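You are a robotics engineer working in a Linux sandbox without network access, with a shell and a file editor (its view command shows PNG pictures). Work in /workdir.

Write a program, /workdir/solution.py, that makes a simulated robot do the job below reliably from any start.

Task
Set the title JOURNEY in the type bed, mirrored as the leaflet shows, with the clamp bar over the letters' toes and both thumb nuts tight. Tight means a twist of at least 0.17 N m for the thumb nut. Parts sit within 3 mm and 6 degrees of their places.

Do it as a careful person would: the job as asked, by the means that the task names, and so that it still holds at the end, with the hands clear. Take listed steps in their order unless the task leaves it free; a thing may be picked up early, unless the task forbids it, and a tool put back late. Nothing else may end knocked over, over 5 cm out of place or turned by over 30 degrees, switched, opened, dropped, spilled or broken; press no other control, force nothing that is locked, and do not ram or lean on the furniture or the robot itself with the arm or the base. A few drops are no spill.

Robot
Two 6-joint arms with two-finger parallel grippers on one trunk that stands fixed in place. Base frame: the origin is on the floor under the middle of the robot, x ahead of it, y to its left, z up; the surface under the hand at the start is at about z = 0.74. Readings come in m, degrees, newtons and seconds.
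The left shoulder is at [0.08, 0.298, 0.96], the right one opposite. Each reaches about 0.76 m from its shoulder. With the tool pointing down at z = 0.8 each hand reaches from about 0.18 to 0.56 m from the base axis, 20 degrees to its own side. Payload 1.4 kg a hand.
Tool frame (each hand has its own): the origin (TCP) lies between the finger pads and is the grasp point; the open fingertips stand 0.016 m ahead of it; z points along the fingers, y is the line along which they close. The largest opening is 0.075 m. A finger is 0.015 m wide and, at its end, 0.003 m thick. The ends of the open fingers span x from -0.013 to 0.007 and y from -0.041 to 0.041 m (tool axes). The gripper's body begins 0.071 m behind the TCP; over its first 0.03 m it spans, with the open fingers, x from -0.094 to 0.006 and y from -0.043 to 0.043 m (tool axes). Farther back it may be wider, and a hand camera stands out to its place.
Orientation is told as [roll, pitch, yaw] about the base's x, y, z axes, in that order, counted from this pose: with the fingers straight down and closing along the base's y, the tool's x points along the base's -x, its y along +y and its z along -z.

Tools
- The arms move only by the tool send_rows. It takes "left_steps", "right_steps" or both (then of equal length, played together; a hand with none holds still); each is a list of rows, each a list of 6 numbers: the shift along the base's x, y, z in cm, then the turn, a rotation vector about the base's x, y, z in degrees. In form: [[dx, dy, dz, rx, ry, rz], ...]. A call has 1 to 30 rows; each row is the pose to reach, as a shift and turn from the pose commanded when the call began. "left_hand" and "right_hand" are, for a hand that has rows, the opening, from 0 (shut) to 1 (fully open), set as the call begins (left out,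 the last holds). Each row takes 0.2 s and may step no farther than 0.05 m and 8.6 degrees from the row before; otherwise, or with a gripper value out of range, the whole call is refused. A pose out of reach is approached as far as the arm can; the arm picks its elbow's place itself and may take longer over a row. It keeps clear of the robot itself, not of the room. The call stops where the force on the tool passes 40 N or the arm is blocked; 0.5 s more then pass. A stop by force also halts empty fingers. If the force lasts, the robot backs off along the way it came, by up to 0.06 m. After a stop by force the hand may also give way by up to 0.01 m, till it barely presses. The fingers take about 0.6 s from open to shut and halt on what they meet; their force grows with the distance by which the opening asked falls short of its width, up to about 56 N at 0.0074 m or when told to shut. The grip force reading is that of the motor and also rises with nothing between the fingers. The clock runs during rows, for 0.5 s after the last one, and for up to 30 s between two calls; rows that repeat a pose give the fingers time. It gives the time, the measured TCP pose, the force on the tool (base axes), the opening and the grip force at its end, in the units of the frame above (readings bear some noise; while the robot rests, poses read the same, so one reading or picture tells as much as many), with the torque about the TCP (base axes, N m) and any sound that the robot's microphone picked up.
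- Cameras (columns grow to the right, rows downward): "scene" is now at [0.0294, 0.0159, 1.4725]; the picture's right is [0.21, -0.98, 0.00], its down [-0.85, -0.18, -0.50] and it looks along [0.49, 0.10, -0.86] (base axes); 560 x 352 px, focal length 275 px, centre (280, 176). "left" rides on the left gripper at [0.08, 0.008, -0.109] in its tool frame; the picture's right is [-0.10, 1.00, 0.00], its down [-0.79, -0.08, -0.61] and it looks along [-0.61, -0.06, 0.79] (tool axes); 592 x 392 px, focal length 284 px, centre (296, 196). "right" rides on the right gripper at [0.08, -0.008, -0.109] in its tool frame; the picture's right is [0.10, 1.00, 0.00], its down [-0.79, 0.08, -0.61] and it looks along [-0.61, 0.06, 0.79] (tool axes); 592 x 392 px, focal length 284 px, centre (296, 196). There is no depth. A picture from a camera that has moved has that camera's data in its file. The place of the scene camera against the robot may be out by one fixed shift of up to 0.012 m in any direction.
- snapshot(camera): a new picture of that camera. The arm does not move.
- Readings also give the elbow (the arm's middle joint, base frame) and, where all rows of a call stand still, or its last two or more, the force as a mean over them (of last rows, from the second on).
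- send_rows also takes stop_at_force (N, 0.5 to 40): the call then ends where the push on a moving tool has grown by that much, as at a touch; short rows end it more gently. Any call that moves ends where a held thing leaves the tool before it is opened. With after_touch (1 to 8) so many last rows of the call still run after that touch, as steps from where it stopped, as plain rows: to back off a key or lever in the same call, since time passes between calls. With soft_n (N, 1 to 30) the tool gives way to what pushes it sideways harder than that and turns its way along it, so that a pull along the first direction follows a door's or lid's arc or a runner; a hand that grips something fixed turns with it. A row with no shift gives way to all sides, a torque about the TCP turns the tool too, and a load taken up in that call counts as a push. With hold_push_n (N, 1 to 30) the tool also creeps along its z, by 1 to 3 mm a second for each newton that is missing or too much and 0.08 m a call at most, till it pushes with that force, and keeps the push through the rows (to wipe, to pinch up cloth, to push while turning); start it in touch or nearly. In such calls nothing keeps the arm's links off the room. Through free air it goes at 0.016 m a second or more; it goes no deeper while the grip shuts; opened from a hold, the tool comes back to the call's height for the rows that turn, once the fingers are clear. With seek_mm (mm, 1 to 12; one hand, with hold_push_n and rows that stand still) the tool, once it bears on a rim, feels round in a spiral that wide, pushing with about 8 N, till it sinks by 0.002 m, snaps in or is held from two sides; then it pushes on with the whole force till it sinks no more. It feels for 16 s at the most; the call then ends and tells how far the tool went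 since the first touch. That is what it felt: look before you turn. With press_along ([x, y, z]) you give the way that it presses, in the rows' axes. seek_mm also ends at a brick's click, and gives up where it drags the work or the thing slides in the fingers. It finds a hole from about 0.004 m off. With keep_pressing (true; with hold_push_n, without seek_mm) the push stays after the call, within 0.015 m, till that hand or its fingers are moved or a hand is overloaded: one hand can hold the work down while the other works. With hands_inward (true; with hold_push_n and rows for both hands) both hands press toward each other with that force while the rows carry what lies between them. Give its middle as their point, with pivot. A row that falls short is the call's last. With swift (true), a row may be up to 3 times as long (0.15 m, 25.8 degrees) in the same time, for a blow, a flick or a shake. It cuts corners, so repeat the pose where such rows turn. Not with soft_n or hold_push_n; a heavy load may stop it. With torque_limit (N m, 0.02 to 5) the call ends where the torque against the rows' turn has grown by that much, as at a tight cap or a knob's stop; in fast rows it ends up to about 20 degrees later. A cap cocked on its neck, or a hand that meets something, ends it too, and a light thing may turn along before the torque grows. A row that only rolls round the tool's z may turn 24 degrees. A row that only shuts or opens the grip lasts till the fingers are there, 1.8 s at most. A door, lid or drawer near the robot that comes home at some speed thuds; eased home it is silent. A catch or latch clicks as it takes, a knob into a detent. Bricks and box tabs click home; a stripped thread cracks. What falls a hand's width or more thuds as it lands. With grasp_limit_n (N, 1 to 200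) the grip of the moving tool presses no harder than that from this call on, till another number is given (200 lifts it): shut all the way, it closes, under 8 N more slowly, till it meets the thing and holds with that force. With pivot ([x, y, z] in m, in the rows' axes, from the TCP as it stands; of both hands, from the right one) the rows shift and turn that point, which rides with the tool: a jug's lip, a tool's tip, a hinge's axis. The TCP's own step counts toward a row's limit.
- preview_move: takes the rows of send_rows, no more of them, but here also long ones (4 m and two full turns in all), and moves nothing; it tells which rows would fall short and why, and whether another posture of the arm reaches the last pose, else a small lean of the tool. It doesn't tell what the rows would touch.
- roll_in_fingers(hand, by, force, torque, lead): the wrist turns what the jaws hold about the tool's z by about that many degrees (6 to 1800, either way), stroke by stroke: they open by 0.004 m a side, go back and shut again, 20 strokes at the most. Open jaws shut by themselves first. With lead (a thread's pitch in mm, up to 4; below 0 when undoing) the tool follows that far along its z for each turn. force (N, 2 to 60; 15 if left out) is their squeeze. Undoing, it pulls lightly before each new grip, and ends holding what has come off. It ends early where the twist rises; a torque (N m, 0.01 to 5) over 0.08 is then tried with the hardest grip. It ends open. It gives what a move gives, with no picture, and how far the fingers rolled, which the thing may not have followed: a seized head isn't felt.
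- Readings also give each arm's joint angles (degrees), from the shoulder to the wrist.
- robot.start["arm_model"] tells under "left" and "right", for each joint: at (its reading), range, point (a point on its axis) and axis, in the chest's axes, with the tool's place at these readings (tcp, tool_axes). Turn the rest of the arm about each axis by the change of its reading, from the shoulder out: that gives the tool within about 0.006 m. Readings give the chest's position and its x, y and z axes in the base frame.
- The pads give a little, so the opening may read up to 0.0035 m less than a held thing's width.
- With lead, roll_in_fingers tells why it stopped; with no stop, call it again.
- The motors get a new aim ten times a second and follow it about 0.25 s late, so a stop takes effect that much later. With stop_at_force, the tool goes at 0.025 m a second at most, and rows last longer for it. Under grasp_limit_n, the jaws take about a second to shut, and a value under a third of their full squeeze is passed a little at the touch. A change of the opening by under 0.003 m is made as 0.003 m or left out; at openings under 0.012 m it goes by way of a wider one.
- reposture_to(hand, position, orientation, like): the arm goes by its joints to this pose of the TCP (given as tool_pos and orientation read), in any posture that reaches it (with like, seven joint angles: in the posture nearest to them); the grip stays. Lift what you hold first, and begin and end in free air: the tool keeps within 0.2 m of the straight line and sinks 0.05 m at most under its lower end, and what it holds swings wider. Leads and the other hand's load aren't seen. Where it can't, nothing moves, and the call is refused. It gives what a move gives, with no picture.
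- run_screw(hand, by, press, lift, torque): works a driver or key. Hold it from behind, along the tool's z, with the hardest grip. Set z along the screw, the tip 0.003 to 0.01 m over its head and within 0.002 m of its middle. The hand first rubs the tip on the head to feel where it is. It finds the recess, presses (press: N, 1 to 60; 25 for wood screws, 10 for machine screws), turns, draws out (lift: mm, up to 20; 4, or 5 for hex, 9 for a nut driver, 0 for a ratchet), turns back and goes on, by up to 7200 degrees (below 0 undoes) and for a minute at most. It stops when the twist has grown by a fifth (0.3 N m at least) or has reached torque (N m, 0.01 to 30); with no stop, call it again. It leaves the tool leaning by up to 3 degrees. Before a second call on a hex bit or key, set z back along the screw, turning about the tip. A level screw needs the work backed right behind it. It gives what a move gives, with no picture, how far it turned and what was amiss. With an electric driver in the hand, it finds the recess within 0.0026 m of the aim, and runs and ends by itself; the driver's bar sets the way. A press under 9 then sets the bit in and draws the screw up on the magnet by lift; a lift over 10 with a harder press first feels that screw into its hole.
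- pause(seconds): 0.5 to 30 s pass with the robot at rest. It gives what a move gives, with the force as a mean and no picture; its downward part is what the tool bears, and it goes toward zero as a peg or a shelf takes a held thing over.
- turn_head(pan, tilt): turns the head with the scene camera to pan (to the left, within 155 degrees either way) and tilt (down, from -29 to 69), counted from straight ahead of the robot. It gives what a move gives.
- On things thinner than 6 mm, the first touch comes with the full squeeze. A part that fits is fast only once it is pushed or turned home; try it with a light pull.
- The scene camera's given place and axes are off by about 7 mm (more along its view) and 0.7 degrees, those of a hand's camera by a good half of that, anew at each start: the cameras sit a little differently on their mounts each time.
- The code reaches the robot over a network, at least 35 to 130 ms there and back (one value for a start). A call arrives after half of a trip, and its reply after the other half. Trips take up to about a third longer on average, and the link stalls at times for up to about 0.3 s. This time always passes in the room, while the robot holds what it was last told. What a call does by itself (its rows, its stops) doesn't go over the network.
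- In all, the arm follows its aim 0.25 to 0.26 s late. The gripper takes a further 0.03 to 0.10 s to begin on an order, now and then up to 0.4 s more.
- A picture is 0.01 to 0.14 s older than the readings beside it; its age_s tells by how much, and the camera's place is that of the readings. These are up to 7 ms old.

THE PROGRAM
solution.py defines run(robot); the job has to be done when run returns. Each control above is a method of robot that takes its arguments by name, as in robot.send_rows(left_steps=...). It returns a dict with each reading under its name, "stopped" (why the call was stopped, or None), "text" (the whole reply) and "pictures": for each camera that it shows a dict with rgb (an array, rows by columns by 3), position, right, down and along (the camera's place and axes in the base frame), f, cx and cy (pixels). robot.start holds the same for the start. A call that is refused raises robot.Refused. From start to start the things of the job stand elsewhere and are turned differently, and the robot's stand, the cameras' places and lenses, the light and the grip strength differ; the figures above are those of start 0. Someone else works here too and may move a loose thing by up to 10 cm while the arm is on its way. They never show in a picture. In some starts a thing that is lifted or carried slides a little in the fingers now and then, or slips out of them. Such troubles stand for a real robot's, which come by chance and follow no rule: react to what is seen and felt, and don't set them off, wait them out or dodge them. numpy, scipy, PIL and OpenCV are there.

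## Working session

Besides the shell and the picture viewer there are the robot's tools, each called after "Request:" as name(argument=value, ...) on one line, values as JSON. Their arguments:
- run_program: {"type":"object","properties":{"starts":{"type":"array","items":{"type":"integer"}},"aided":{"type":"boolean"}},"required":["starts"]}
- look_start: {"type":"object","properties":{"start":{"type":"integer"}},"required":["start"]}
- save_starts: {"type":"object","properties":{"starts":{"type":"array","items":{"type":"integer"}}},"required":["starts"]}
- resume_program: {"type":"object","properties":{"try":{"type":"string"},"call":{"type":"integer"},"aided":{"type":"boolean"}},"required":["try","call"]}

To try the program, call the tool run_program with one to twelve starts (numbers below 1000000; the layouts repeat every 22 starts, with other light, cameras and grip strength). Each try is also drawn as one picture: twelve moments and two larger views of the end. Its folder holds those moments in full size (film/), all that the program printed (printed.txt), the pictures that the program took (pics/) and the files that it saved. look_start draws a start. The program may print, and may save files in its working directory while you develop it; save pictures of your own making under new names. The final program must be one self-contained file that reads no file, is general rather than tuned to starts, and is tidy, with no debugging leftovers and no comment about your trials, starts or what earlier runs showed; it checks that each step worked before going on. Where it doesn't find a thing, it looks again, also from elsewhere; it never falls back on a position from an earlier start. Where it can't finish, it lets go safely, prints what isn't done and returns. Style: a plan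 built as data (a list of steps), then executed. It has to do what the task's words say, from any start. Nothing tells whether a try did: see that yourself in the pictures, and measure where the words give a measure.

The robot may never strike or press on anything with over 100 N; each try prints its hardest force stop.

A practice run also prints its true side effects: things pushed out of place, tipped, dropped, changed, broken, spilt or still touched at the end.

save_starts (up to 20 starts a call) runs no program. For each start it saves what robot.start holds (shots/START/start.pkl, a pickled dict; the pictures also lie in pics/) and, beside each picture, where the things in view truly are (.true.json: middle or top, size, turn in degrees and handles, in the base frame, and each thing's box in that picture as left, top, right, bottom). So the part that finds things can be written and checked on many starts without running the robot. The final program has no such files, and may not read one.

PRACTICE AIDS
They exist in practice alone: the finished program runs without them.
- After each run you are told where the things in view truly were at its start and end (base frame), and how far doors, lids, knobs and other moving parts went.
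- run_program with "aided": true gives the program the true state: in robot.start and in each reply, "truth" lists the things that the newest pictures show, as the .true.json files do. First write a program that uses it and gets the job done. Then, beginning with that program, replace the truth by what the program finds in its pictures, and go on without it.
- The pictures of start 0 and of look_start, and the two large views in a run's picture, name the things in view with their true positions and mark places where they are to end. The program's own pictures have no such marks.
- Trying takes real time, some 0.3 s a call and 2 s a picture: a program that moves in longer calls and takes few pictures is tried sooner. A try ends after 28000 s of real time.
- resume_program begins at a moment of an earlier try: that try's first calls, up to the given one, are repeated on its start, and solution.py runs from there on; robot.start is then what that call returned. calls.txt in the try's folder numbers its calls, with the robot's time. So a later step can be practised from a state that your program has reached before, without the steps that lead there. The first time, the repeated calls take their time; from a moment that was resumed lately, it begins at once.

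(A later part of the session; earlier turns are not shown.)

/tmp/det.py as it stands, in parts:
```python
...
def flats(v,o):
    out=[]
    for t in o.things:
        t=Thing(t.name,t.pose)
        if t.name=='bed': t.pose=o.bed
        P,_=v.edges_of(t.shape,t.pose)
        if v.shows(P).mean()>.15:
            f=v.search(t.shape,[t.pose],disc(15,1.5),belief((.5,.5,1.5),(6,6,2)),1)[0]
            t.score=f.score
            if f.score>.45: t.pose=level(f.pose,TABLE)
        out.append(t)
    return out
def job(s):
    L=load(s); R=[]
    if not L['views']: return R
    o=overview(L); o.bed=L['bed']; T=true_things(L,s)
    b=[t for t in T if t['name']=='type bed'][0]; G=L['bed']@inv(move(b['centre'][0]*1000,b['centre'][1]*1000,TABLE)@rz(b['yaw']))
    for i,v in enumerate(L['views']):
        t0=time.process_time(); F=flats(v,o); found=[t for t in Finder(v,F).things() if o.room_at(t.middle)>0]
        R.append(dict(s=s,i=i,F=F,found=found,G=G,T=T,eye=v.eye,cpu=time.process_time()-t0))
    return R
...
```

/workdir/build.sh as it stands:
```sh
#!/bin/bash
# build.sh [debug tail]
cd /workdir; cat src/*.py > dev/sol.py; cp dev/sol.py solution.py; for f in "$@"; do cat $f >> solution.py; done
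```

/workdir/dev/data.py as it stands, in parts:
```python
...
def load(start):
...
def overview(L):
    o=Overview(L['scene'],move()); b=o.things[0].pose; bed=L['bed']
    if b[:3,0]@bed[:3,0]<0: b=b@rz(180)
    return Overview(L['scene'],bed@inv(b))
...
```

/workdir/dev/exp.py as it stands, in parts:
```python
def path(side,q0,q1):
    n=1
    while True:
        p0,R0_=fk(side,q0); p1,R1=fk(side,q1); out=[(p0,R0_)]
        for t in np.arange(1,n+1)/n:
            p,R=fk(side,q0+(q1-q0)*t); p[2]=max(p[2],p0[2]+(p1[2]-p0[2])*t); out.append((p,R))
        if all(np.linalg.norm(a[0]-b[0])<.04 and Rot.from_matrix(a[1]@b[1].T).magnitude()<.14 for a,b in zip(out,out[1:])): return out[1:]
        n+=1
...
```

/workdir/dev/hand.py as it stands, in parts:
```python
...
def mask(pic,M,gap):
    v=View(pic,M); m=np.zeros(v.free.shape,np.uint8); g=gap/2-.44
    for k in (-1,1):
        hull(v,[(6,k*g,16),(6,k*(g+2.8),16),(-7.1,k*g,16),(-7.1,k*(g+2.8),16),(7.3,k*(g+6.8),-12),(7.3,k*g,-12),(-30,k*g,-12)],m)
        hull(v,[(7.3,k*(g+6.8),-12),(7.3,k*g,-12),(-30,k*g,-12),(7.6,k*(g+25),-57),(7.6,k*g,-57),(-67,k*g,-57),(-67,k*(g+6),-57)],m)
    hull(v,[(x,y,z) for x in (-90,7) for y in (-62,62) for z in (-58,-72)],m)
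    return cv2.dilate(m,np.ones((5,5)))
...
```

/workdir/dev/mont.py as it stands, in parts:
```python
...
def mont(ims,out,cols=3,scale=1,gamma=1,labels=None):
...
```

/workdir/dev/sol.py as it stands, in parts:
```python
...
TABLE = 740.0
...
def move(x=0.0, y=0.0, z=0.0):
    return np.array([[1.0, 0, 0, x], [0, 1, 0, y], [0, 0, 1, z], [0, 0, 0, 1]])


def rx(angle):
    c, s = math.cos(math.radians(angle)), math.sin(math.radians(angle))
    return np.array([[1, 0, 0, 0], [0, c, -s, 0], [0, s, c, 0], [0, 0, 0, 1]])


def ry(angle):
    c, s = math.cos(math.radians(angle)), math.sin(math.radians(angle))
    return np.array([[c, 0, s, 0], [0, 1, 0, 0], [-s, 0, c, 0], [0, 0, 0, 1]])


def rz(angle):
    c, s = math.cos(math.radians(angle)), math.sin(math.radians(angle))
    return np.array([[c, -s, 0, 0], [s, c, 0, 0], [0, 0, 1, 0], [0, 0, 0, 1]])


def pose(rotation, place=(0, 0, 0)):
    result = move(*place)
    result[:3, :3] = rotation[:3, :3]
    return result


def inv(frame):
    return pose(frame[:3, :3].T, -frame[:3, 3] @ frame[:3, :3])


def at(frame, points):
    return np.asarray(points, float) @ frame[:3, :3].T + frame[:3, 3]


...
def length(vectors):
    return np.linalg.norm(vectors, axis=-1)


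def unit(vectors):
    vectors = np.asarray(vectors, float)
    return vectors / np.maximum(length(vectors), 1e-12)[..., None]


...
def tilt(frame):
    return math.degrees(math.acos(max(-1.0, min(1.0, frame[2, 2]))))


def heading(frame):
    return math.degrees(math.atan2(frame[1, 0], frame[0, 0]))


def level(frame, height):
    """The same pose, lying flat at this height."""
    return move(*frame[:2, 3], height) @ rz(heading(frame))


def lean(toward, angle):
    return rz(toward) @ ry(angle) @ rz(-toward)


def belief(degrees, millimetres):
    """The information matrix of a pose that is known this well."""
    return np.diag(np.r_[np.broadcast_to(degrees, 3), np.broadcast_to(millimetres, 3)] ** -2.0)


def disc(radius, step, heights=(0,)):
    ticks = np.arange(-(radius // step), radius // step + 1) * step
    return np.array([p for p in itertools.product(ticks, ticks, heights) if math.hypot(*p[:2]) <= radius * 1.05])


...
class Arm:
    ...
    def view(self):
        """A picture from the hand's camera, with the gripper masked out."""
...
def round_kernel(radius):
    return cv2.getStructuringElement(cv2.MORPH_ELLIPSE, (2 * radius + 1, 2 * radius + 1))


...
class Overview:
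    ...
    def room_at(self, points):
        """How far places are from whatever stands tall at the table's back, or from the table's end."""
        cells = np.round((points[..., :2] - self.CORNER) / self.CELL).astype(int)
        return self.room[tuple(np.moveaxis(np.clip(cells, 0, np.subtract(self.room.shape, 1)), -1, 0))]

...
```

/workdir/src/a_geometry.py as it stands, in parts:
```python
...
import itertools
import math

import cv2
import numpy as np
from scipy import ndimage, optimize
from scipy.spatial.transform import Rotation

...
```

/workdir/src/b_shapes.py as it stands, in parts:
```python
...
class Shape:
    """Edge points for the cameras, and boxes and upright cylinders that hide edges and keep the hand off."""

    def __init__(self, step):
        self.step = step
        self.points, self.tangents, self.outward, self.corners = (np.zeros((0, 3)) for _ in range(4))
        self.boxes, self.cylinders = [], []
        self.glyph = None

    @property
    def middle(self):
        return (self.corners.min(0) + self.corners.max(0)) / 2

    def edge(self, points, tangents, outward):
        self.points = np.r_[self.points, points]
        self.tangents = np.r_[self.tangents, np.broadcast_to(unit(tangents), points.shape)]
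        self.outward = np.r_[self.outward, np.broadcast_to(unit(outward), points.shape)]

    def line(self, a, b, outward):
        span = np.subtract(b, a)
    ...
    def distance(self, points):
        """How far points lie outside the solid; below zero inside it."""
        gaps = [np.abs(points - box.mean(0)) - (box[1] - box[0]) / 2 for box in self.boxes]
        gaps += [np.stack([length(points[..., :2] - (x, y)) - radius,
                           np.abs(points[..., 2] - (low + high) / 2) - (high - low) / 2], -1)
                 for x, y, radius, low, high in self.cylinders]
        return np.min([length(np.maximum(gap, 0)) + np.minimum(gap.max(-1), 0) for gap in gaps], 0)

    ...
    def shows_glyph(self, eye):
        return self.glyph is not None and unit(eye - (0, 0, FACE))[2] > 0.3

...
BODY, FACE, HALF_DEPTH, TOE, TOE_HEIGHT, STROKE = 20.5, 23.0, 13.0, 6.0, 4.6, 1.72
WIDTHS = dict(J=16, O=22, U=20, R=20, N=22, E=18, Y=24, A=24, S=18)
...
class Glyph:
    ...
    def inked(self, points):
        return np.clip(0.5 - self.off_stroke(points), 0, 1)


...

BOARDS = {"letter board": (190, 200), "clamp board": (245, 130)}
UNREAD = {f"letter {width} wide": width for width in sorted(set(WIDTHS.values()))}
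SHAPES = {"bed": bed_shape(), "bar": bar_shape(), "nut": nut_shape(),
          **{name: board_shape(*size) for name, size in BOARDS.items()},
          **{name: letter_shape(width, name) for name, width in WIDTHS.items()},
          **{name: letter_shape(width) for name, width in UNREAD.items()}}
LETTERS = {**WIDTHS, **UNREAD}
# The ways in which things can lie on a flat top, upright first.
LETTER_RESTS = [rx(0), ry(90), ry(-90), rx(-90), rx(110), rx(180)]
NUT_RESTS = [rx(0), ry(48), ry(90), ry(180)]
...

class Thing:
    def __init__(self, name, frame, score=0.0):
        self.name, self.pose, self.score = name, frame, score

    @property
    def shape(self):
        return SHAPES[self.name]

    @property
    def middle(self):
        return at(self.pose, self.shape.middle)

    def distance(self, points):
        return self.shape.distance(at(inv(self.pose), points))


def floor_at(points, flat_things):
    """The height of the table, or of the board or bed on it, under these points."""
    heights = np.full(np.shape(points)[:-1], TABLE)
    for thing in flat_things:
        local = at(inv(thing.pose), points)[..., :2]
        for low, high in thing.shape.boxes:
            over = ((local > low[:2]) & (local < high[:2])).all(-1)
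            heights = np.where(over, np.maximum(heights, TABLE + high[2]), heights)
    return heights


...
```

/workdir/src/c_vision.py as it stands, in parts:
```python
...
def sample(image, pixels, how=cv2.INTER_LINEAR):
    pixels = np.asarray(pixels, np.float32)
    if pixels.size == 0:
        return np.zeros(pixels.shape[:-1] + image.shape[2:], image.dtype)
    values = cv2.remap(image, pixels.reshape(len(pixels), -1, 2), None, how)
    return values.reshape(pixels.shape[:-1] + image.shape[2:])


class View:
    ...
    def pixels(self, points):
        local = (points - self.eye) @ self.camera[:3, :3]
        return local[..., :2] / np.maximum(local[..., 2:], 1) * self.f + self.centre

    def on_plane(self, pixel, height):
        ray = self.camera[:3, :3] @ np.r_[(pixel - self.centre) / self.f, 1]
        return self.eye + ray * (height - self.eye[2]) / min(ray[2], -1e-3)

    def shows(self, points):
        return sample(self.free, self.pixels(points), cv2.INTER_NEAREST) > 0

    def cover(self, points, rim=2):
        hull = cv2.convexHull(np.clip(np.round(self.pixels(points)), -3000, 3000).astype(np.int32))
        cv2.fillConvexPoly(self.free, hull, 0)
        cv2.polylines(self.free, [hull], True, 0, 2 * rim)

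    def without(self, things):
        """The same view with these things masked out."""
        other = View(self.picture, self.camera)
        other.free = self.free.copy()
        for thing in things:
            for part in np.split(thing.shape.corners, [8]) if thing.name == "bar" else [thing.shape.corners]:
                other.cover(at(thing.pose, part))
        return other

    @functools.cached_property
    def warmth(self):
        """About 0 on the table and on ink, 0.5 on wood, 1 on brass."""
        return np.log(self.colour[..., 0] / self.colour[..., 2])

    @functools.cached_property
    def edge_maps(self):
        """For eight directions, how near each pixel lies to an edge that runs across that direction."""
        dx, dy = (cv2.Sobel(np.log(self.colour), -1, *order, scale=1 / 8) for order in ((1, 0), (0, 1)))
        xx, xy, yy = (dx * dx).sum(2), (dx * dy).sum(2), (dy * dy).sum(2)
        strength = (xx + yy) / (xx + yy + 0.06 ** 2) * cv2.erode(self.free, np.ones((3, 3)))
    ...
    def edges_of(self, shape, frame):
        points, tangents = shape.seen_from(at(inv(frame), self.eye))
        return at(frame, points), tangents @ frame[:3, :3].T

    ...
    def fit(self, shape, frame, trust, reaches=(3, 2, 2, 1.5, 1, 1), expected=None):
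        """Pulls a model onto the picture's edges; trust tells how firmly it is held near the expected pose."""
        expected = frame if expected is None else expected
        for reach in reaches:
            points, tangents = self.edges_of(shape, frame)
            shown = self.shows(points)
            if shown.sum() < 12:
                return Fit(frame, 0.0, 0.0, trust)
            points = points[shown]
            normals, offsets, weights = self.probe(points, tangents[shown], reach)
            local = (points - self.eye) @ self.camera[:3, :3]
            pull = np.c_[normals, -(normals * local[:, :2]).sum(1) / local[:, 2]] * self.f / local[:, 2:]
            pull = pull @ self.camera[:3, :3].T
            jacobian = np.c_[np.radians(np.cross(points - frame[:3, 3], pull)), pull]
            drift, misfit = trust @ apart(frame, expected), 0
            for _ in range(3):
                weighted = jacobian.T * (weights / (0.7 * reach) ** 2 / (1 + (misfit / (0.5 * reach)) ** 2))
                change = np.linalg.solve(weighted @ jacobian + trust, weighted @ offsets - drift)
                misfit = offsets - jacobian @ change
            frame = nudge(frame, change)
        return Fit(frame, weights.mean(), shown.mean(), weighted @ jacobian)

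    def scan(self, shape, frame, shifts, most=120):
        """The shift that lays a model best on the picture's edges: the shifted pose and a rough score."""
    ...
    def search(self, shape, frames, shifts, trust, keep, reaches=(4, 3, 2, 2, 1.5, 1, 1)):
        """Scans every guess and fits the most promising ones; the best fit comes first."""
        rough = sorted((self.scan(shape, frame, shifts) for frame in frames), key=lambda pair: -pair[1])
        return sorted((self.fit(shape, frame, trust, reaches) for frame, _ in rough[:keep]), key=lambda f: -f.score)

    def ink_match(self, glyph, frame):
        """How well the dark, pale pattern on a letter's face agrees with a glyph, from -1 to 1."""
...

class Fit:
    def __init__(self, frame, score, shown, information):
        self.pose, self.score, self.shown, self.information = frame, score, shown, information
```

View /tmp/a.png

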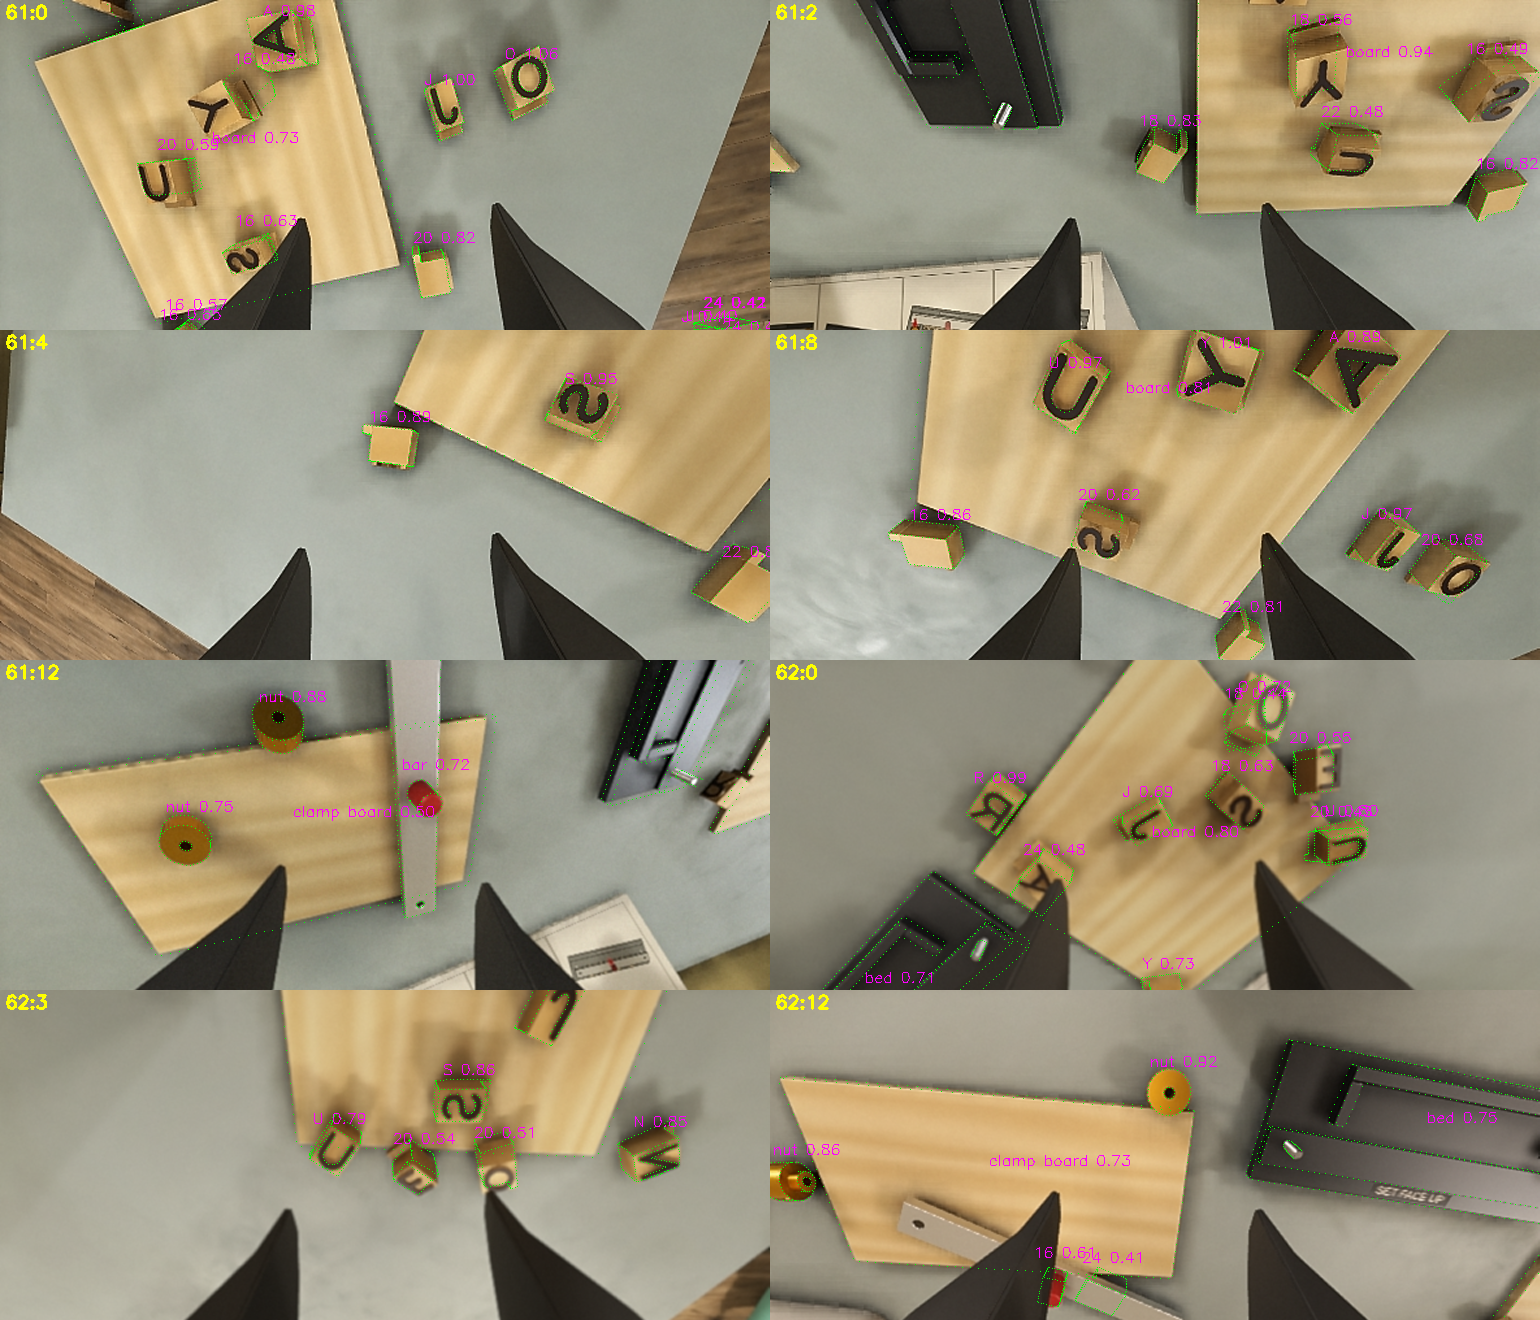

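```bash
cd /workdir && cat > src/g_finding.py <<'E'
# ---------------------------------------------------------------- finding things in a hand camera's picture

FLAT = belief((0.5, 0.5, 4), (8, 8, 2))         # how well the pose of a thing is known that lies flat
ASKEW = belief(6, 4)
SURE = 0.72                                     # the score from which a fit is believed
WINDOW = np.insert(np.moveaxis(np.mgrid[-11:12, -11:12], 0, -1).reshape(-1, 2) * 1.5, 2, 0, 1)
GLYPH_TURNS = list(itertools.product(WIDTHS, range(0, 360, 10)))


@functools.cache
def glyph_templates():
    """For each letter and turn: which points of the window lie on its face, and the pattern of ink there."""
    faces, patterns = [], []
    for name, turn in GLYPH_TURNS:
        points = at(rz(-turn), WINDOW)[:, :2]
        face = (np.abs(points) < (WIDTHS[name] / 2 - 0.5, HALF_DEPTH - 0.5)).all(1)
        ink = SHAPES[name].glyph.inked(points)
        faces.append(face)
        patterns.append(unit(face * (ink - ink[face].mean())))
    return np.array(faces, np.float32).T, np.array(patterns, np.float32).T


def laid_flat(name, frame):
    """The nearest pose in which this thing can rest on a level top, and how many degrees away that is."""
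    upwards = np.array([rest[2, :3] for rest in RESTS[name]])
    if name == "nut":
        upwards = np.c_[np.outer(length(upwards[:, :2]), unit(frame[2, :2])), upwards[:, 2]]
    upward = frame[:3, :3] @ upwards[(upwards @ frame[2, :3]).argmax()]
    off = math.degrees(math.acos(min(1.0, upward[2])))
    middle = move(*at(frame, SHAPES[name].middle))
    return middle @ lean(math.degrees(math.atan2(upward[1], upward[0])), -off) @ inv(middle) @ frame, off


class Finder:
    """Looks for the loose things in one view, given the flat things that they may lie on."""

    def __init__(self, view, flat_things, overview):
        self.view, self.flat, self.overview = view, flat_things, overview

    @functools.cached_property
    def cells(self):
        cells = np.insert(np.moveaxis(np.mgrid[-130:131, -130:131], 0, -1) * 2.0 + self.view.eye[:2], 2, 0, -1)
        cells[..., 2] = ndimage.uniform_filter(floor_at(cells, self.flat), 7) + 12
        return cells

    def peaks(self, mask, radius, least):
        """Places over the table at which a disc of this radius is well filled by the mask, the fullest first."""
        kernel = round_kernel(radius // 2).astype(np.float32)
        filled = sample(mask.astype(np.float32) * self.view.free, self.view.pixels(self.cells))
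        filled *= (self.overview.room_at(self.cells) > 0) & (self.cells[..., 0] > 205)
        filled = cv2.GaussianBlur(cv2.filter2D(filled, -1, kernel / kernel.sum()), (0, 0), 2)
        tops = (filled == ndimage.maximum_filter(filled, 11)) & (filled > least)
        spots = self.cells[tops][np.argsort(-filled[tops])]
        return [spot for spot in spots if self.view.has(spot, 9)]

    def grounded(self, name, frame):
        """Slides a pose along the line of sight until it rests on what is under it; also gives the trust in it."""
        laid, off = laid_flat(name, frame)
        frame, trust = (laid, FLAT) if off < (2 if name == "bar" else 9) else (frame, ASKEW)
        middle, corners = at(frame, SHAPES[name].middle), at(frame, SHAPES[name].corners)
        lowest = corners[:, 2].min()
        bearing = middle + (corners - middle) * 0.3 if trust is FLAT else corners[corners[:, 2] < lowest + 3]
        drop = lowest - np.sort(floor_at(bearing, self.flat))[len(bearing) // 2]
        return move(*(middle - self.view.eye) * drop / (self.view.eye[2] - middle[2])) @ frame, trust

    def fitted(self, name, frame, trust, reaches=(2, 1.5, 1, 1)):
        shape = SHAPES[name]
        fit = self.view.fit(shape, frame, trust, reaches)
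        score = fit.score * min(1.0, fit.shown / 0.8)
        if shape.shows_glyph(at(inv(fit.pose), self.view.eye)):
            score += 0.5 * (self.view.ink_match(shape.glyph, fit.pose) - 0.55)
        return Thing(name, fit.pose, score)

    def refined(self, name, frame):
        return self.fitted(name, *self.grounded(name, frame))

    def best_of(self, guesses, radius, keep):
        """Scans (name, pose) guesses, fits the most promising ones and gives the best two, refined."""
        shifts = disc(radius, 1.5)
        rough = []
        for name, frame in guesses:
            frame, trust = self.grounded(name, frame)
            rough.append((*self.view.scan(SHAPES[name], frame, shifts, 60), name, trust))
        rough.sort(key=lambda entry: -entry[1])
        fits = ranked(self.fitted(name, frame, trust, (3, 2, 2, 1.5, 1)) for frame, _, name, trust in rough[:keep])
        return ranked(self.refined(thing.name, thing.pose) for thing in fits[:2])

    def leans_at(self, spot):
        """How a thing there may lean on the edge of something flat."""
        around = disc(18, 3)
        heights = floor_at(spot + around, self.flat)
        uphill = (heights - heights.mean()) @ around
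        return [lean(math.degrees(math.atan2(uphill[1], uphill[0])), -20)] if np.ptp(heights) > 3 else []

    def read_letter(self, spot):
        """The letters that may stand or lean face up about this spot, going by the pattern of ink."""
        faces, patterns = glyph_templates()
        middles, guesses = disc(16.5, 1.5), []
        for leaning in [move()] + self.leans_at(spot):
            plane = move(*spot) @ leaning @ move(z=11)
            colour = sample(self.view.colour, self.view.pixels(at(plane, middles[:, None] + WINDOW)))
            ink = colour[..., 2] - 1.5 * colour[..., 0]
            ink -= ink.mean()
            match = ink @ patterns / np.sqrt(np.maximum(ink ** 2 @ faces - (ink @ faces) ** 2 / faces.sum(0), 1))
            names = []
            for index in np.argsort(-match.max(0))[:12]:
                name, turn = GLYPH_TURNS[index]
                if name not in names and len(names) < 3 and match[:, index].max() > 0.45:
                    names.append(name)
                    face = plane @ move(*middles[match[:, index].argmax()])
                    guesses += [(name, face @ rz(turn + flip) @ move(z=-FACE))
                                for flip in ((0, 180) if name in "ONS" else (0,))]
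        return self.best_of(guesses, 3, 8)

    def tumbled(self, names, spot, rotations):
        guesses = [(name, move(*spot - at(rotation, SHAPES[name].middle)) @ rotation)
                   for name in names for rotation in rotations]
        return self.best_of(guesses, 7.5, 8)

    def letter_at(self, spot, thorough=False):
        found = self.read_letter(spot)
        if not found or found[0].score < 0.85:
            leans = [move()] + ([lean(toward, 22) for toward in range(0, 360, 60)] if thorough else [])
            blocks = self.tumbled(["letter 20 wide"], spot, [leaning @ rz(turn) @ rest for leaning in leans
                                                             for turn in range(0, 360, 15) for rest in RESTS["J"][1:]])
            for block in blocks:
                found += [self.refined(name, self.as_width(block, name)) for name in UNREAD]
        return ranked(found)[0]

    @staticmethod
    def as_width(block, name):
        """The pose of a letter of another width that has the same upper side."""
        return block.pose @ move(round(block.pose[2, 0]) * (LETTERS[block.name] - LETTERS[name]) / 2)

    def nut_at(self, spot):
        askew = [rz(turn) @ ry(slope) for slope in (22, 48, 70, 90, 115, 155) for turn in range(0, 360, 20)]
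        return ranked(self.tumbled(["nut"], spot, [move(), ry(180)]) + self.tumbled(["nut"], spot, askew))[0]

    def bar_at(self, knob):
        guesses = [move(*self.view.on_plane(self.view.pixels(knob), TABLE + height + 20)) @ rz(turn) @ ry(pitch)
                   @ move(z=-20) for height, pitch in ((0, 0), (8, 0), (6, 4), (6, -4)) for turn in range(0, 180, 3)]
        fit = self.view.search(SHAPES["bar"], guesses, disc(4, 2), belief((5, 2, 4), (6, 6, 3)), 4)[0]
        return Thing("bar", fit.pose, fit.score + 0.12)

    def things(self, wanted=lambda spot: True, thorough=False):
        """Everything loose that shows in the view, at such spots as are wanted."""
        red, green, _ = np.moveaxis(np.log(self.view.colour), -1, 0)
        knob = red - green > 0.6
        brass = (self.view.warmth > 1.05) & ~knob
        found = [self.bar_at(spot) for spot in self.peaks(knob, 8, 0.4)[:1] if wanted(spot)]
        found += [self.nut_at(spot) for spot in self.peaks(brass, 12, 0.4) if wanted(spot)]
        warm = (self.view.warmth > 0.33) & (self.view.free > 0)
        off_board = self.view.without([thing for thing in self.flat if thing.name in BOARDS]).free > 0
        dim = green < (np.percentile(green[warm & ~off_board], 65) - 0.3 if (warm & ~off_board).any() else 0)
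        letter = np.where(off_board, warm, dim & ndimage.maximum_filter(warm, 7))
        letter &= (self.view.without(found).free > 0) & ~ndimage.maximum_filter(knob | brass, 3)
        for spot in self.peaks(letter, 12, 0.3)[:14]:
            if wanted(spot) and all(thing.distance(spot) > 5 for thing in found if thing.score > SURE):
                found.append(self.letter_at(spot, thorough))
        return found

E
python3 - <<'E'
p='/workdir/src/b_shapes.py'
s=open(p).read()
a=s.index("LETTER_RESTS ="); b=s.index("class Thing")
s=s[:a]+'''RESTS = {"nut": [rx(0), ry(48), ry(90), ry(180)], "bar": [rx(0), rx(103), rx(-103)],
         **dict.fromkeys(LETTERS, [rx(0), ry(90), ry(-90), rx(-90), rx(110), rx(180)])}


'''+s[b:]
s=s.replace('''def floor_at(''','''def ranked(things):
    return sorted(things, key=lambda thing: -thing.score)


def floor_at(''')
s=s.replace('''    @property
    def middle(self):
        return (self.corners.min(0)''','''    @functools.cached_property
    def middle(self):
        return (self.corners.min(0)''')
open(p,'w').write(s)
p='/workdir/src/c_vision.py'
s=open(p).read()
s=s.replace('''    def cover(self''','''    def has(self, place, radius):
        """Whether all round a place is in view, near enough and from steeply enough above."""
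        ring = place + radius * np.array([(1, 0, 0), (-1, 0, 0), (0, 1, 0), (0, -1, 0)])
        return self.shows(ring).all() and unit(self.eye - place)[2] > 0.55 and length(self.eye - place) < 340

    def cover(self''')
s=s.replace("return sorted((self.fit(shape, frame, trust, reaches) for frame, _ in rough[:keep]), key=lambda f: -f.score)","return ranked(self.fit(shape, frame, trust, reaches) for frame, _ in rough[:keep])")
open(p,'w').write(s)
p='/tmp/det.py'
s=open(p).read()
s=s.replace("Finder(v,F).things() if o.room_at(t.middle)>0]","Finder(v,F,o).things()]")
s=s.replace("f=v.search(t.shape,[t.pose],disc(15,1.5),belief((.5,.5,1.5),(6,6,2)),1)[0]","f=v.search(t.shape,[t.pose@rz(a+b) for a in (-2,0,2) for b in ((0,90) if t.name=='letter board' else (0,))],disc(24,2),belief((.5,.5,1.5),(6,6,2)),3)[0]")
s=s.replace("if f.score>.45: t.pose=level(f.pose,TABLE)","if f.score>.45: t.pose=level(f.pose,TABLE); t.dz=f.pose[2,3]-TABLE; t.tl=tilt(f.pose)")
open(p,'w').write(s)
E
./build.sh; export OMP_NUM_THREADS=1 OPENBLAS_NUM_THREADS=1; time python3 /tmp/det.py
cat > /tmp/ev.py <<'E'
import sys; sys.path.insert(0,'/workdir/dev')
from data import *
import collections
R=pickle.load(open('/tmp/det.pkl','rb')); good=collections.defaultdict(list); bad=[]; best={}; E=collections.defaultdict(list)
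for r in R:
    for t in r['found']:
        P=inv(r['G'])@t.pose; m=at(P,t.shape.middle); kind='letter' if t.name in LETTERS else t.name
        c=[u for u in r['T'] if kind in u['name'] and 'board' not in u['name']]
        u=min(c,key=lambda u: length(np.array(u['centre'][:2])*1000-m[:2])); d=m-np.array(u['centre'])*1000
        dy=(heading(P)-u['yaw']+180)%360-180
        ok=length(d[:2])<22 and abs(tilt(P)-u['tilt'])<8
        if kind=='letter':
            if u['tilt']<45: ok&=t.name in WIDTHS and WIDTHS[t.name]==round(u['size'][0]*1000) and abs(dy)<12 and (t.name in 'AS')==('spare' in u['name'])
            else: ok&=abs(t.pose[2,0])>.9
        k=kind+(' flat' if u['tilt']<3 else ' lean' if u['tilt']<60 else ' lying')
        key=(r['s'],u['name'],tuple(u['centre']))
        if length(d[:2])<22 and (key not in best or best[key][0]<t.score): best[key]=(t.score,ok,r['i'],k)
        if ok:
            good[k].append(t.score); E[k].append(np.r_[d[2],tilt(P)-u['tilt'],dy if 'flat' in k and kind=='letter' else 0,LETTERS[t.name]-u['size'][0]*1000 if kind=='letter' else 0])
        else: bad.append((round(t.score,2),f"{r['s']}:{r['i']}",t.name,round(tilt(P)),k,u['tilt'],round(length(d[:2])),round(dy)))
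for k,v in sorted(good.items()): print(k,len(v),np.percentile(v,(0,5,25,50,90)).round(2),'dz,tilt,yaw,w',np.mean(E[k],0).round(1),np.std(E[k],0).round(1))
print(len(bad)); [print(b) for b in sorted(bad)[::-1][:int(sys.argv[1]) if sys.argv[1:] else 20]]
print('best wrong/weak',[(k[0],v[2],round(v[0],2),bool(v[1]),v[3]) for k,v in best.items() if not v[1] or v[0]<SURE])
print('missed',[(s,u['name'],u['centre']) for s,T in {r['s']:r['T'] for r in R}.items() for u in T if ('board' not in u['name'] and any(x in u['name'] for x in ('letter','nut','bar'))) and (s,u['name'],tuple(u['centre'])) not in best])
B=np.array([(t.score,t.dz,t.tl) for r in R for t in r['F'] if hasattr(t,'dz') and t.name!='bed']); print('boards',len(B),B.mean(0).round(2),B.std(0).round(2))
E
python3 /tmp/ev.py
```

```text
294 0.6433777444523808
bar flat 55 [0.78 0.85 0.91 0.96 1.05] dz,tilt,yaw,w [-4.5  1.5  0.   0. ] [3.3 1.3 0.  0. ]
bar lean 13 [0.76 0.87 0.98 0.99 1.02] dz,tilt,yaw,w [-3.8 -1.5  0.   0. ] [1.2 1.1 0.  0. ]
letter flat 665 [0.62 0.74 0.83 0.88 0.97] dz,tilt,yaw,w [-2.4  0.3 -0.   0. ] [1.8 0.2 0.8 0. ]
letter lean 67 [0.65 0.73 0.83 0.9  0.97] dz,tilt,yaw,w [-2.5  0.2  0.   0. ] [2.2 1.5 0.  0. ]
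letter lying 112 [0.61 0.67 0.74 0.79 0.87] dz,tilt,yaw,w [-0.8 -0.2  0.  -1. ] [1.4 0.2 0.  1.9]
nut flat 68 [0.74 0.75 0.81 0.84 0.91] dz,tilt,yaw,w [-1.2  0.3  0.   0. ] [1.4 1.2 0.  0. ]
nut lean 10 [0.72 0.73 0.75 0.83 0.92] dz,tilt,yaw,w [-2.5 -1.4  0.   0. ] [2.  3.4 0.  0. ]
nut lying 19 [0.64 0.71 0.8  0.86 0.89] dz,tilt,yaw,w [-1.3 -0.1  0.   0. ] [0.9 0.1 0.  0. ]
384
(np.float64(1.03), '49:1', 'N', 17, 'letter lean', 17, 9, -180)
(np.float64(1.01), '52:1', 'O', 25, 'letter lean', 22, 10, 178)
(np.float64(0.97), '65:10', 'bar', 8, 'bar flat', 0, 1, -179)
(np.float64(0.97), '59:9', 'nut', 13, 'nut flat', 0, 3, -1)
(np.float64(0.97), '55:13', 'nut', 11, 'nut flat', 0, 3, -107)
(np.float64(0.97), '47:14', 'nut', 9, 'nut flat', 0, 7, -167)
(np.float64(0.97), '46:7', 'S', 1, 'letter flat', 0, 5, 180)
(np.float64(0.96), '64:10', 'nut', 13, 'nut flat', 0, 6, 118)
(np.float64(0.96), '57:11', 'nut', 8, 'nut flat', 0, 2, 56)
(np.float64(0.96), '44:8', 'N', 1, 'letter flat', 0, 8, -180)
(np.float64(0.95), '65:11', 'nut', 17, 'nut flat', 0, 7, -47)
(np.float64(0.95), '58:11', 'nut', 17, 'nut flat', 0, 5, -22)
(np.float64(0.95), '51:8', 'nut', 13, 'nut flat', 0, 4, 177)
(np.float64(0.95), '51:10', 'nut', 10, 'nut flat', 0, 6, -24)
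(np.float64(0.95), '48:13', 'nut', 17, 'nut flat', 0, 9, 64)
(np.float64(0.94), '55:1', 'S', 0, 'letter flat', 0, 6, -179)
(np.float64(0.94), '53:13', 'nut', 10, 'nut flat', 0, 9, 179)
(np.float64(0.94), '48:15', 'nut', 8, 'nut flat', 0, 7, 24)
(np.float64(0.93), '64:13', 'nut', 17, 'nut flat', 0, 8, 79)
(np.float64(0.93), '55:12', 'bar', 15, 'bar flat', 0, 1, 1)
best wrong/weak [(44, 8, np.float64(0.96), False, 'letter flat'), (44, 11, np.float64(0.91), False, 'nut flat'), (44, 12, np.float64(0.86), False, 'nut flat'), (46, 7, np.float64(0.97), False, 'letter flat'), (46, 3, np.float64(0.6), False, 'letter flat'), (47, 14, np.float64(0.97), False, 'nut flat'), (48, 13, np.float64(0.95), False, 'nut flat'), (49, 1, np.float64(1.03), False, 'letter lean'), (49, 10, np.float64(0.87), False, 'nut flat'), (50, 1, np.float64(0.81), False, 'letter flat'), (50, 14, np.float64(0.87), False, 'nut flat'), (51, 8, np.float64(0.95), False, 'nut flat'), (52, 1, np.float64(1.01), False, 'letter lean'), (53, 1, np.float64(0.83), False, 'letter lying'), (53, 13, np.float64(0.94), False, 'nut flat'), (54, 13, np.float64(0.89), False, 'nut flat'), (55, 13, np.float64(0.97), False, 'nut flat'), (57, 11, np.float64(0.96), False, 'nut flat'), (57, 10, np.float64(0.72), True, 'nut lying'), (58, 11, np.float64(0.95), False, 'nut flat'), (59, 9, np.float64(0.97), False, 'nut flat'), (60, 12, np.float64(0.92), False, 'nut flat'), (62, 0, np.float64(0.87), False, 'letter flat'), (64, 10, np.float64(0.96), False, 'nut flat'), (64, 12, np.float64(0.75), False, 'nut lean'), (65, 11, np.float64(0.95), False, 'nut flat')]
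missed []
boards 317 [ 0.81 -2.    0.35] [0.1  1.97 0.22]
real	1m50.919s
user	3m30.914s
sys	0m1.670s
```

```bash
cd /workdir && python3 - <<'E'
import sys; sys.path.insert(0,'/workdir/dev')
from data import *
R=pickle.load(open('/tmp/det.pkl','rb'))
for n in ('bed','letter board','clamp board'):
    B=np.array([(t.score,t.dz,t.tl) for r in R for t in r['F'] if hasattr(t,'dz') and t.name==n]); print(n,len(B),B.mean(0).round(2),B.std(0).round(2))
p='/workdir/src/c_vision.py'
s=open(p).read()
s=s.replace('''        return Fit(frame, weights.mean(), shown.mean(), weighted @ jacobian)
''','''        hits = self.pixels(points) + offsets[:, None] * normals
        shares = 5 / np.exp(-distance.cdist(hits, hits, "sqeuclidean") / 8).sum(1)
        return Fit(frame, np.average(weights, weights=shares), (weights - 0.4) @ shares, shown.mean(),
                   weighted @ jacobian)
''')
s=s.replace("return Fit(frame, 0.0, 0.0, trust)","return Fit(frame, 0.0, 0.0, 0.0, trust)")
s=s[:s.index("class Fit:")]+'''class Fit(typing.NamedTuple):
    pose: np.ndarray
    score: float            # how well the model's edges lie on the picture's, from 0 to 1
    evidence: float         # pixels of edge explained, less those expected in vain; tells rival fits apart
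    shown: float
    information: np.ndarray


def ranked(fits):
    return sorted(fits, key=lambda fit: -fit.evidence)

'''
open(p,'w').write(s)
p='/workdir/src/a_geometry.py'
s=open(p).read()
s=s.replace("import math\n","import math\nimport typing\n").replace("from scipy.spatial.transform","from scipy.spatial import distance\nfrom scipy.spatial.transform")
open(p,'w').write(s)
p='/workdir/src/b_shapes.py'
s=open(p).read()
s=s.replace('''def ranked(things):
    return sorted(things, key=lambda thing: -thing.score)


''','')
s=s.replace('''score=0.0):
        self.name, self.pose, self.score = name, frame, score''','''score=0.0, evidence=0.0):
        self.name, self.pose, self.score, self.evidence = name, frame, score, evidence''')
open(p,'w').write(s)
p='/workdir/src/g_finding.py'
s=open(p).read()
s=s.replace('''        score = fit.score * min(1.0, fit.shown / 0.8)
        if shape.shows_glyph(at(inv(fit.pose), self.view.eye)):
            score += 0.5 * (self.view.ink_match(shape.glyph, fit.pose) - 0.55)
        return Thing(name, fit.pose, score)
''','''        read = shape.shows_glyph(at(inv(fit.pose), self.view.eye))
        ink = self.view.ink_match(shape.glyph, fit.pose) - 0.55 if read else 0
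        unlikely = 0.06 * (laid_flat(name, fit.pose)[1] > 4)
        return Thing(name, fit.pose, fit.score * min(1.0, fit.shown / 0.8) + 0.5 * ink,
                     fit.evidence * (1 - unlikely) + 120 * ink)
''')
s=s.replace('return Thing("bar", fit.pose, fit.score + 0.12)','return Thing("bar", fit.pose, fit.score + 0.12, fit.evidence)')
open(p,'w').write(s)
E
sed -i 's/bad.append((round(t.score,2)/bad.append((round(float(t.score),2)/; s/round(v\[0\],2)/round(float(v[0]),2)/' /tmp/ev.py
./build.sh; export OMP_NUM_THREADS=1 OPENBLAS_NUM_THREADS=1; python3 /tmp/det.py; python3 /tmp/ev.py 24
cat > /tmp/crop.py <<'E'
import sys; sys.path.insert(0,'/workdir/dev')
from data import *
R=pickle.load(open('/tmp/det.pkl','rb')); ims=[]; C={}; lab=[]
for a in sys.argv[1:]:
    s,i,n=a.split(':'); s=int(s); i=int(i); L=C[s]=C.get(s) or load(s); r=[r for r in R if r['s']==s and r['i']==i][0]; v=L['views'][i]
    for t in r['found']:
        if t.name.startswith(n):
            u=v.pixels(t.middle); h=40; x,y=int(np.clip(u[0]-h,0,592-2*h)),int(np.clip(u[1]-h,0,392-2*h)); k=4
            im=cv2.resize(np.asarray(v.picture['rgb'])[y:y+2*h,x:x+2*h],None,fx=k,fy=k,interpolation=cv2.INTER_CUBIC)
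            for p in v.pixels(v.edges_of(t.shape,t.pose)[0]): cv2.circle(im,tuple(np.round((p-(x,y)+.5)*k-.5).astype(int).tolist()),1,(0,255,0),-1)
            ims.append(im); lab.append(f'{s}:{i} {t.name[-7:]} {t.score:.2f} t{tilt(t.pose):.0f}')
mont(ims,'/tmp/a.png',cols=4,labels=lab)
E
```

```text
bed 98 [ 0.77 -1.77  0.5 ] [0.08 1.66 0.27]
letter board 206 [ 0.82 -2.06  0.38] [0.09 2.09 0.23]
clamp board 111 [ 0.81 -1.88  0.3 ] [0.1  1.74 0.19]
294 0.6924784688129244
bar flat 56 [0.76 0.85 0.91 0.96 1.05] dz,tilt,yaw,w [-4.2  1.4  0.   0. ] [3.3 1.1 0.  0. ]
bar lean 13 [0.71 0.85 0.97 0.99 1.02] dz,tilt,yaw,w [-3.9 -1.5  0.   0. ] [1.3 1.1 0.  0. ]
letter flat 676 [0.58 0.74 0.83 0.89 0.98] dz,tilt,yaw,w [-2.4  0.3 -0.   0. ] [1.8 0.2 0.8 0. ]
letter lean 69 [0.68 0.75 0.83 0.91 0.97] dz,tilt,yaw,w [-2.4  0.2  0.   0. ] [2.4 1.5 0.  0. ]
letter lying 117 [0.37 0.66 0.75 0.78 0.87] dz,tilt,yaw,w [-0.9 -0.2  0.  -0.5] [1.4 0.2 0.  1.9]
nut flat 91 [0.69 0.72 0.82 0.85 0.93] dz,tilt,yaw,w [-1.1  0.3  0.   0. ] [1.6 0.9 0.  0. ]
nut lean 11 [0.68 0.7  0.73 0.79 0.92] dz,tilt,yaw,w [-2.4 -1.7  0.   0. ] [1.9 3.5 0.  0. ]
nut lying 20 [0.69 0.78 0.82 0.86 0.9 ] dz,tilt,yaw,w [-1.4 -0.1  0.   0. ] [0.9 0.1 0.  0. ]
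339
(0.98, '65:10', 'bar', 8, 'bar flat', 0, 1, -179)
(0.97, '55:13', 'nut', 11, 'nut flat', 0, 3, -107)
(0.96, '59:9', 'nut', 12, 'nut flat', 0, 3, 19)
(0.95, '51:8', 'nut', 16, 'nut flat', 0, 4, 118)
(0.94, '58:11', 'nut', 17, 'nut flat', 0, 5, -41)
(0.94, '53:13', 'nut', 10, 'nut flat', 0, 9, 179)
(0.9, '49:11', 'nut', 8, 'nut flat', 0, 4, -26)
(0.89, '54:13', 'nut', 11, 'nut flat', 0, 9, 151)
(0.89, '44:11', 'nut', 9, 'nut flat', 0, 6, -39)
(0.87, '44:12', 'nut', 11, 'nut flat', 0, 4, 124)
(0.86, '50:14', 'nut', 16, 'nut flat', 0, 8, 43)
(0.86, '50:11', 'nut', 13, 'nut flat', 0, 8, 63)
(0.85, '57:8', 'letter 20 wide', 89, 'letter lying', 90, 57, -176)
(0.8, '47:0', 'S', 0, 'letter flat', 0, 4, 180)
(0.79, '58:9', 'O', 1, 'letter flat', 0, 1, 180)
(0.77, '62:3', 'U', 12, 'letter flat', 0, 6, 1)
(0.76, '57:4', 'letter 22 wide', 90, 'letter flat', 0, 8, 35)
(0.74, '62:1', 'S', 0, 'letter flat', 0, 7, 180)
(0.7, '63:0', 'letter 20 wide', 180, 'letter flat', 0, 11, 1)
(0.68, '60:8', 'letter 16 wide', 110, 'letter flat', 0, 21, -1)
(0.68, '54:2', 'J', 19, 'letter flat', 0, 16, -10)
(0.67, '59:7', 'letter 20 wide', 90, 'letter flat', 0, 0, 48)
(0.65, '58:5', 'letter 24 wide', 110, 'letter flat', 0, 12, 81)
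(0.64, '62:10', 'nut', 25, 'nut lying', 90, 7, 94)
best wrong/weak [(44, 11, 0.89, False, 'nut flat'), (44, 12, 0.87, False, 'nut flat'), (46, 3, 0.59, False, 'letter flat'), (49, 11, 0.9, False, 'nut flat'), (50, 14, 0.86, False, 'nut flat'), (51, 8, 0.95, False, 'nut flat'), (53, 13, 0.94, False, 'nut flat'), (54, 13, 0.89, False, 'nut flat'), (55, 13, 0.97, False, 'nut flat'), (58, 11, 0.94, False, 'nut flat'), (59, 5, 0.68, True, 'letter flat'), (59, 9, 0.96, False, 'nut flat'), (64, 14, 0.71, True, 'nut lean')]
missed []
boards 316 [ 0.82 -2.03  0.35] [0.09 1.96 0.23]
```

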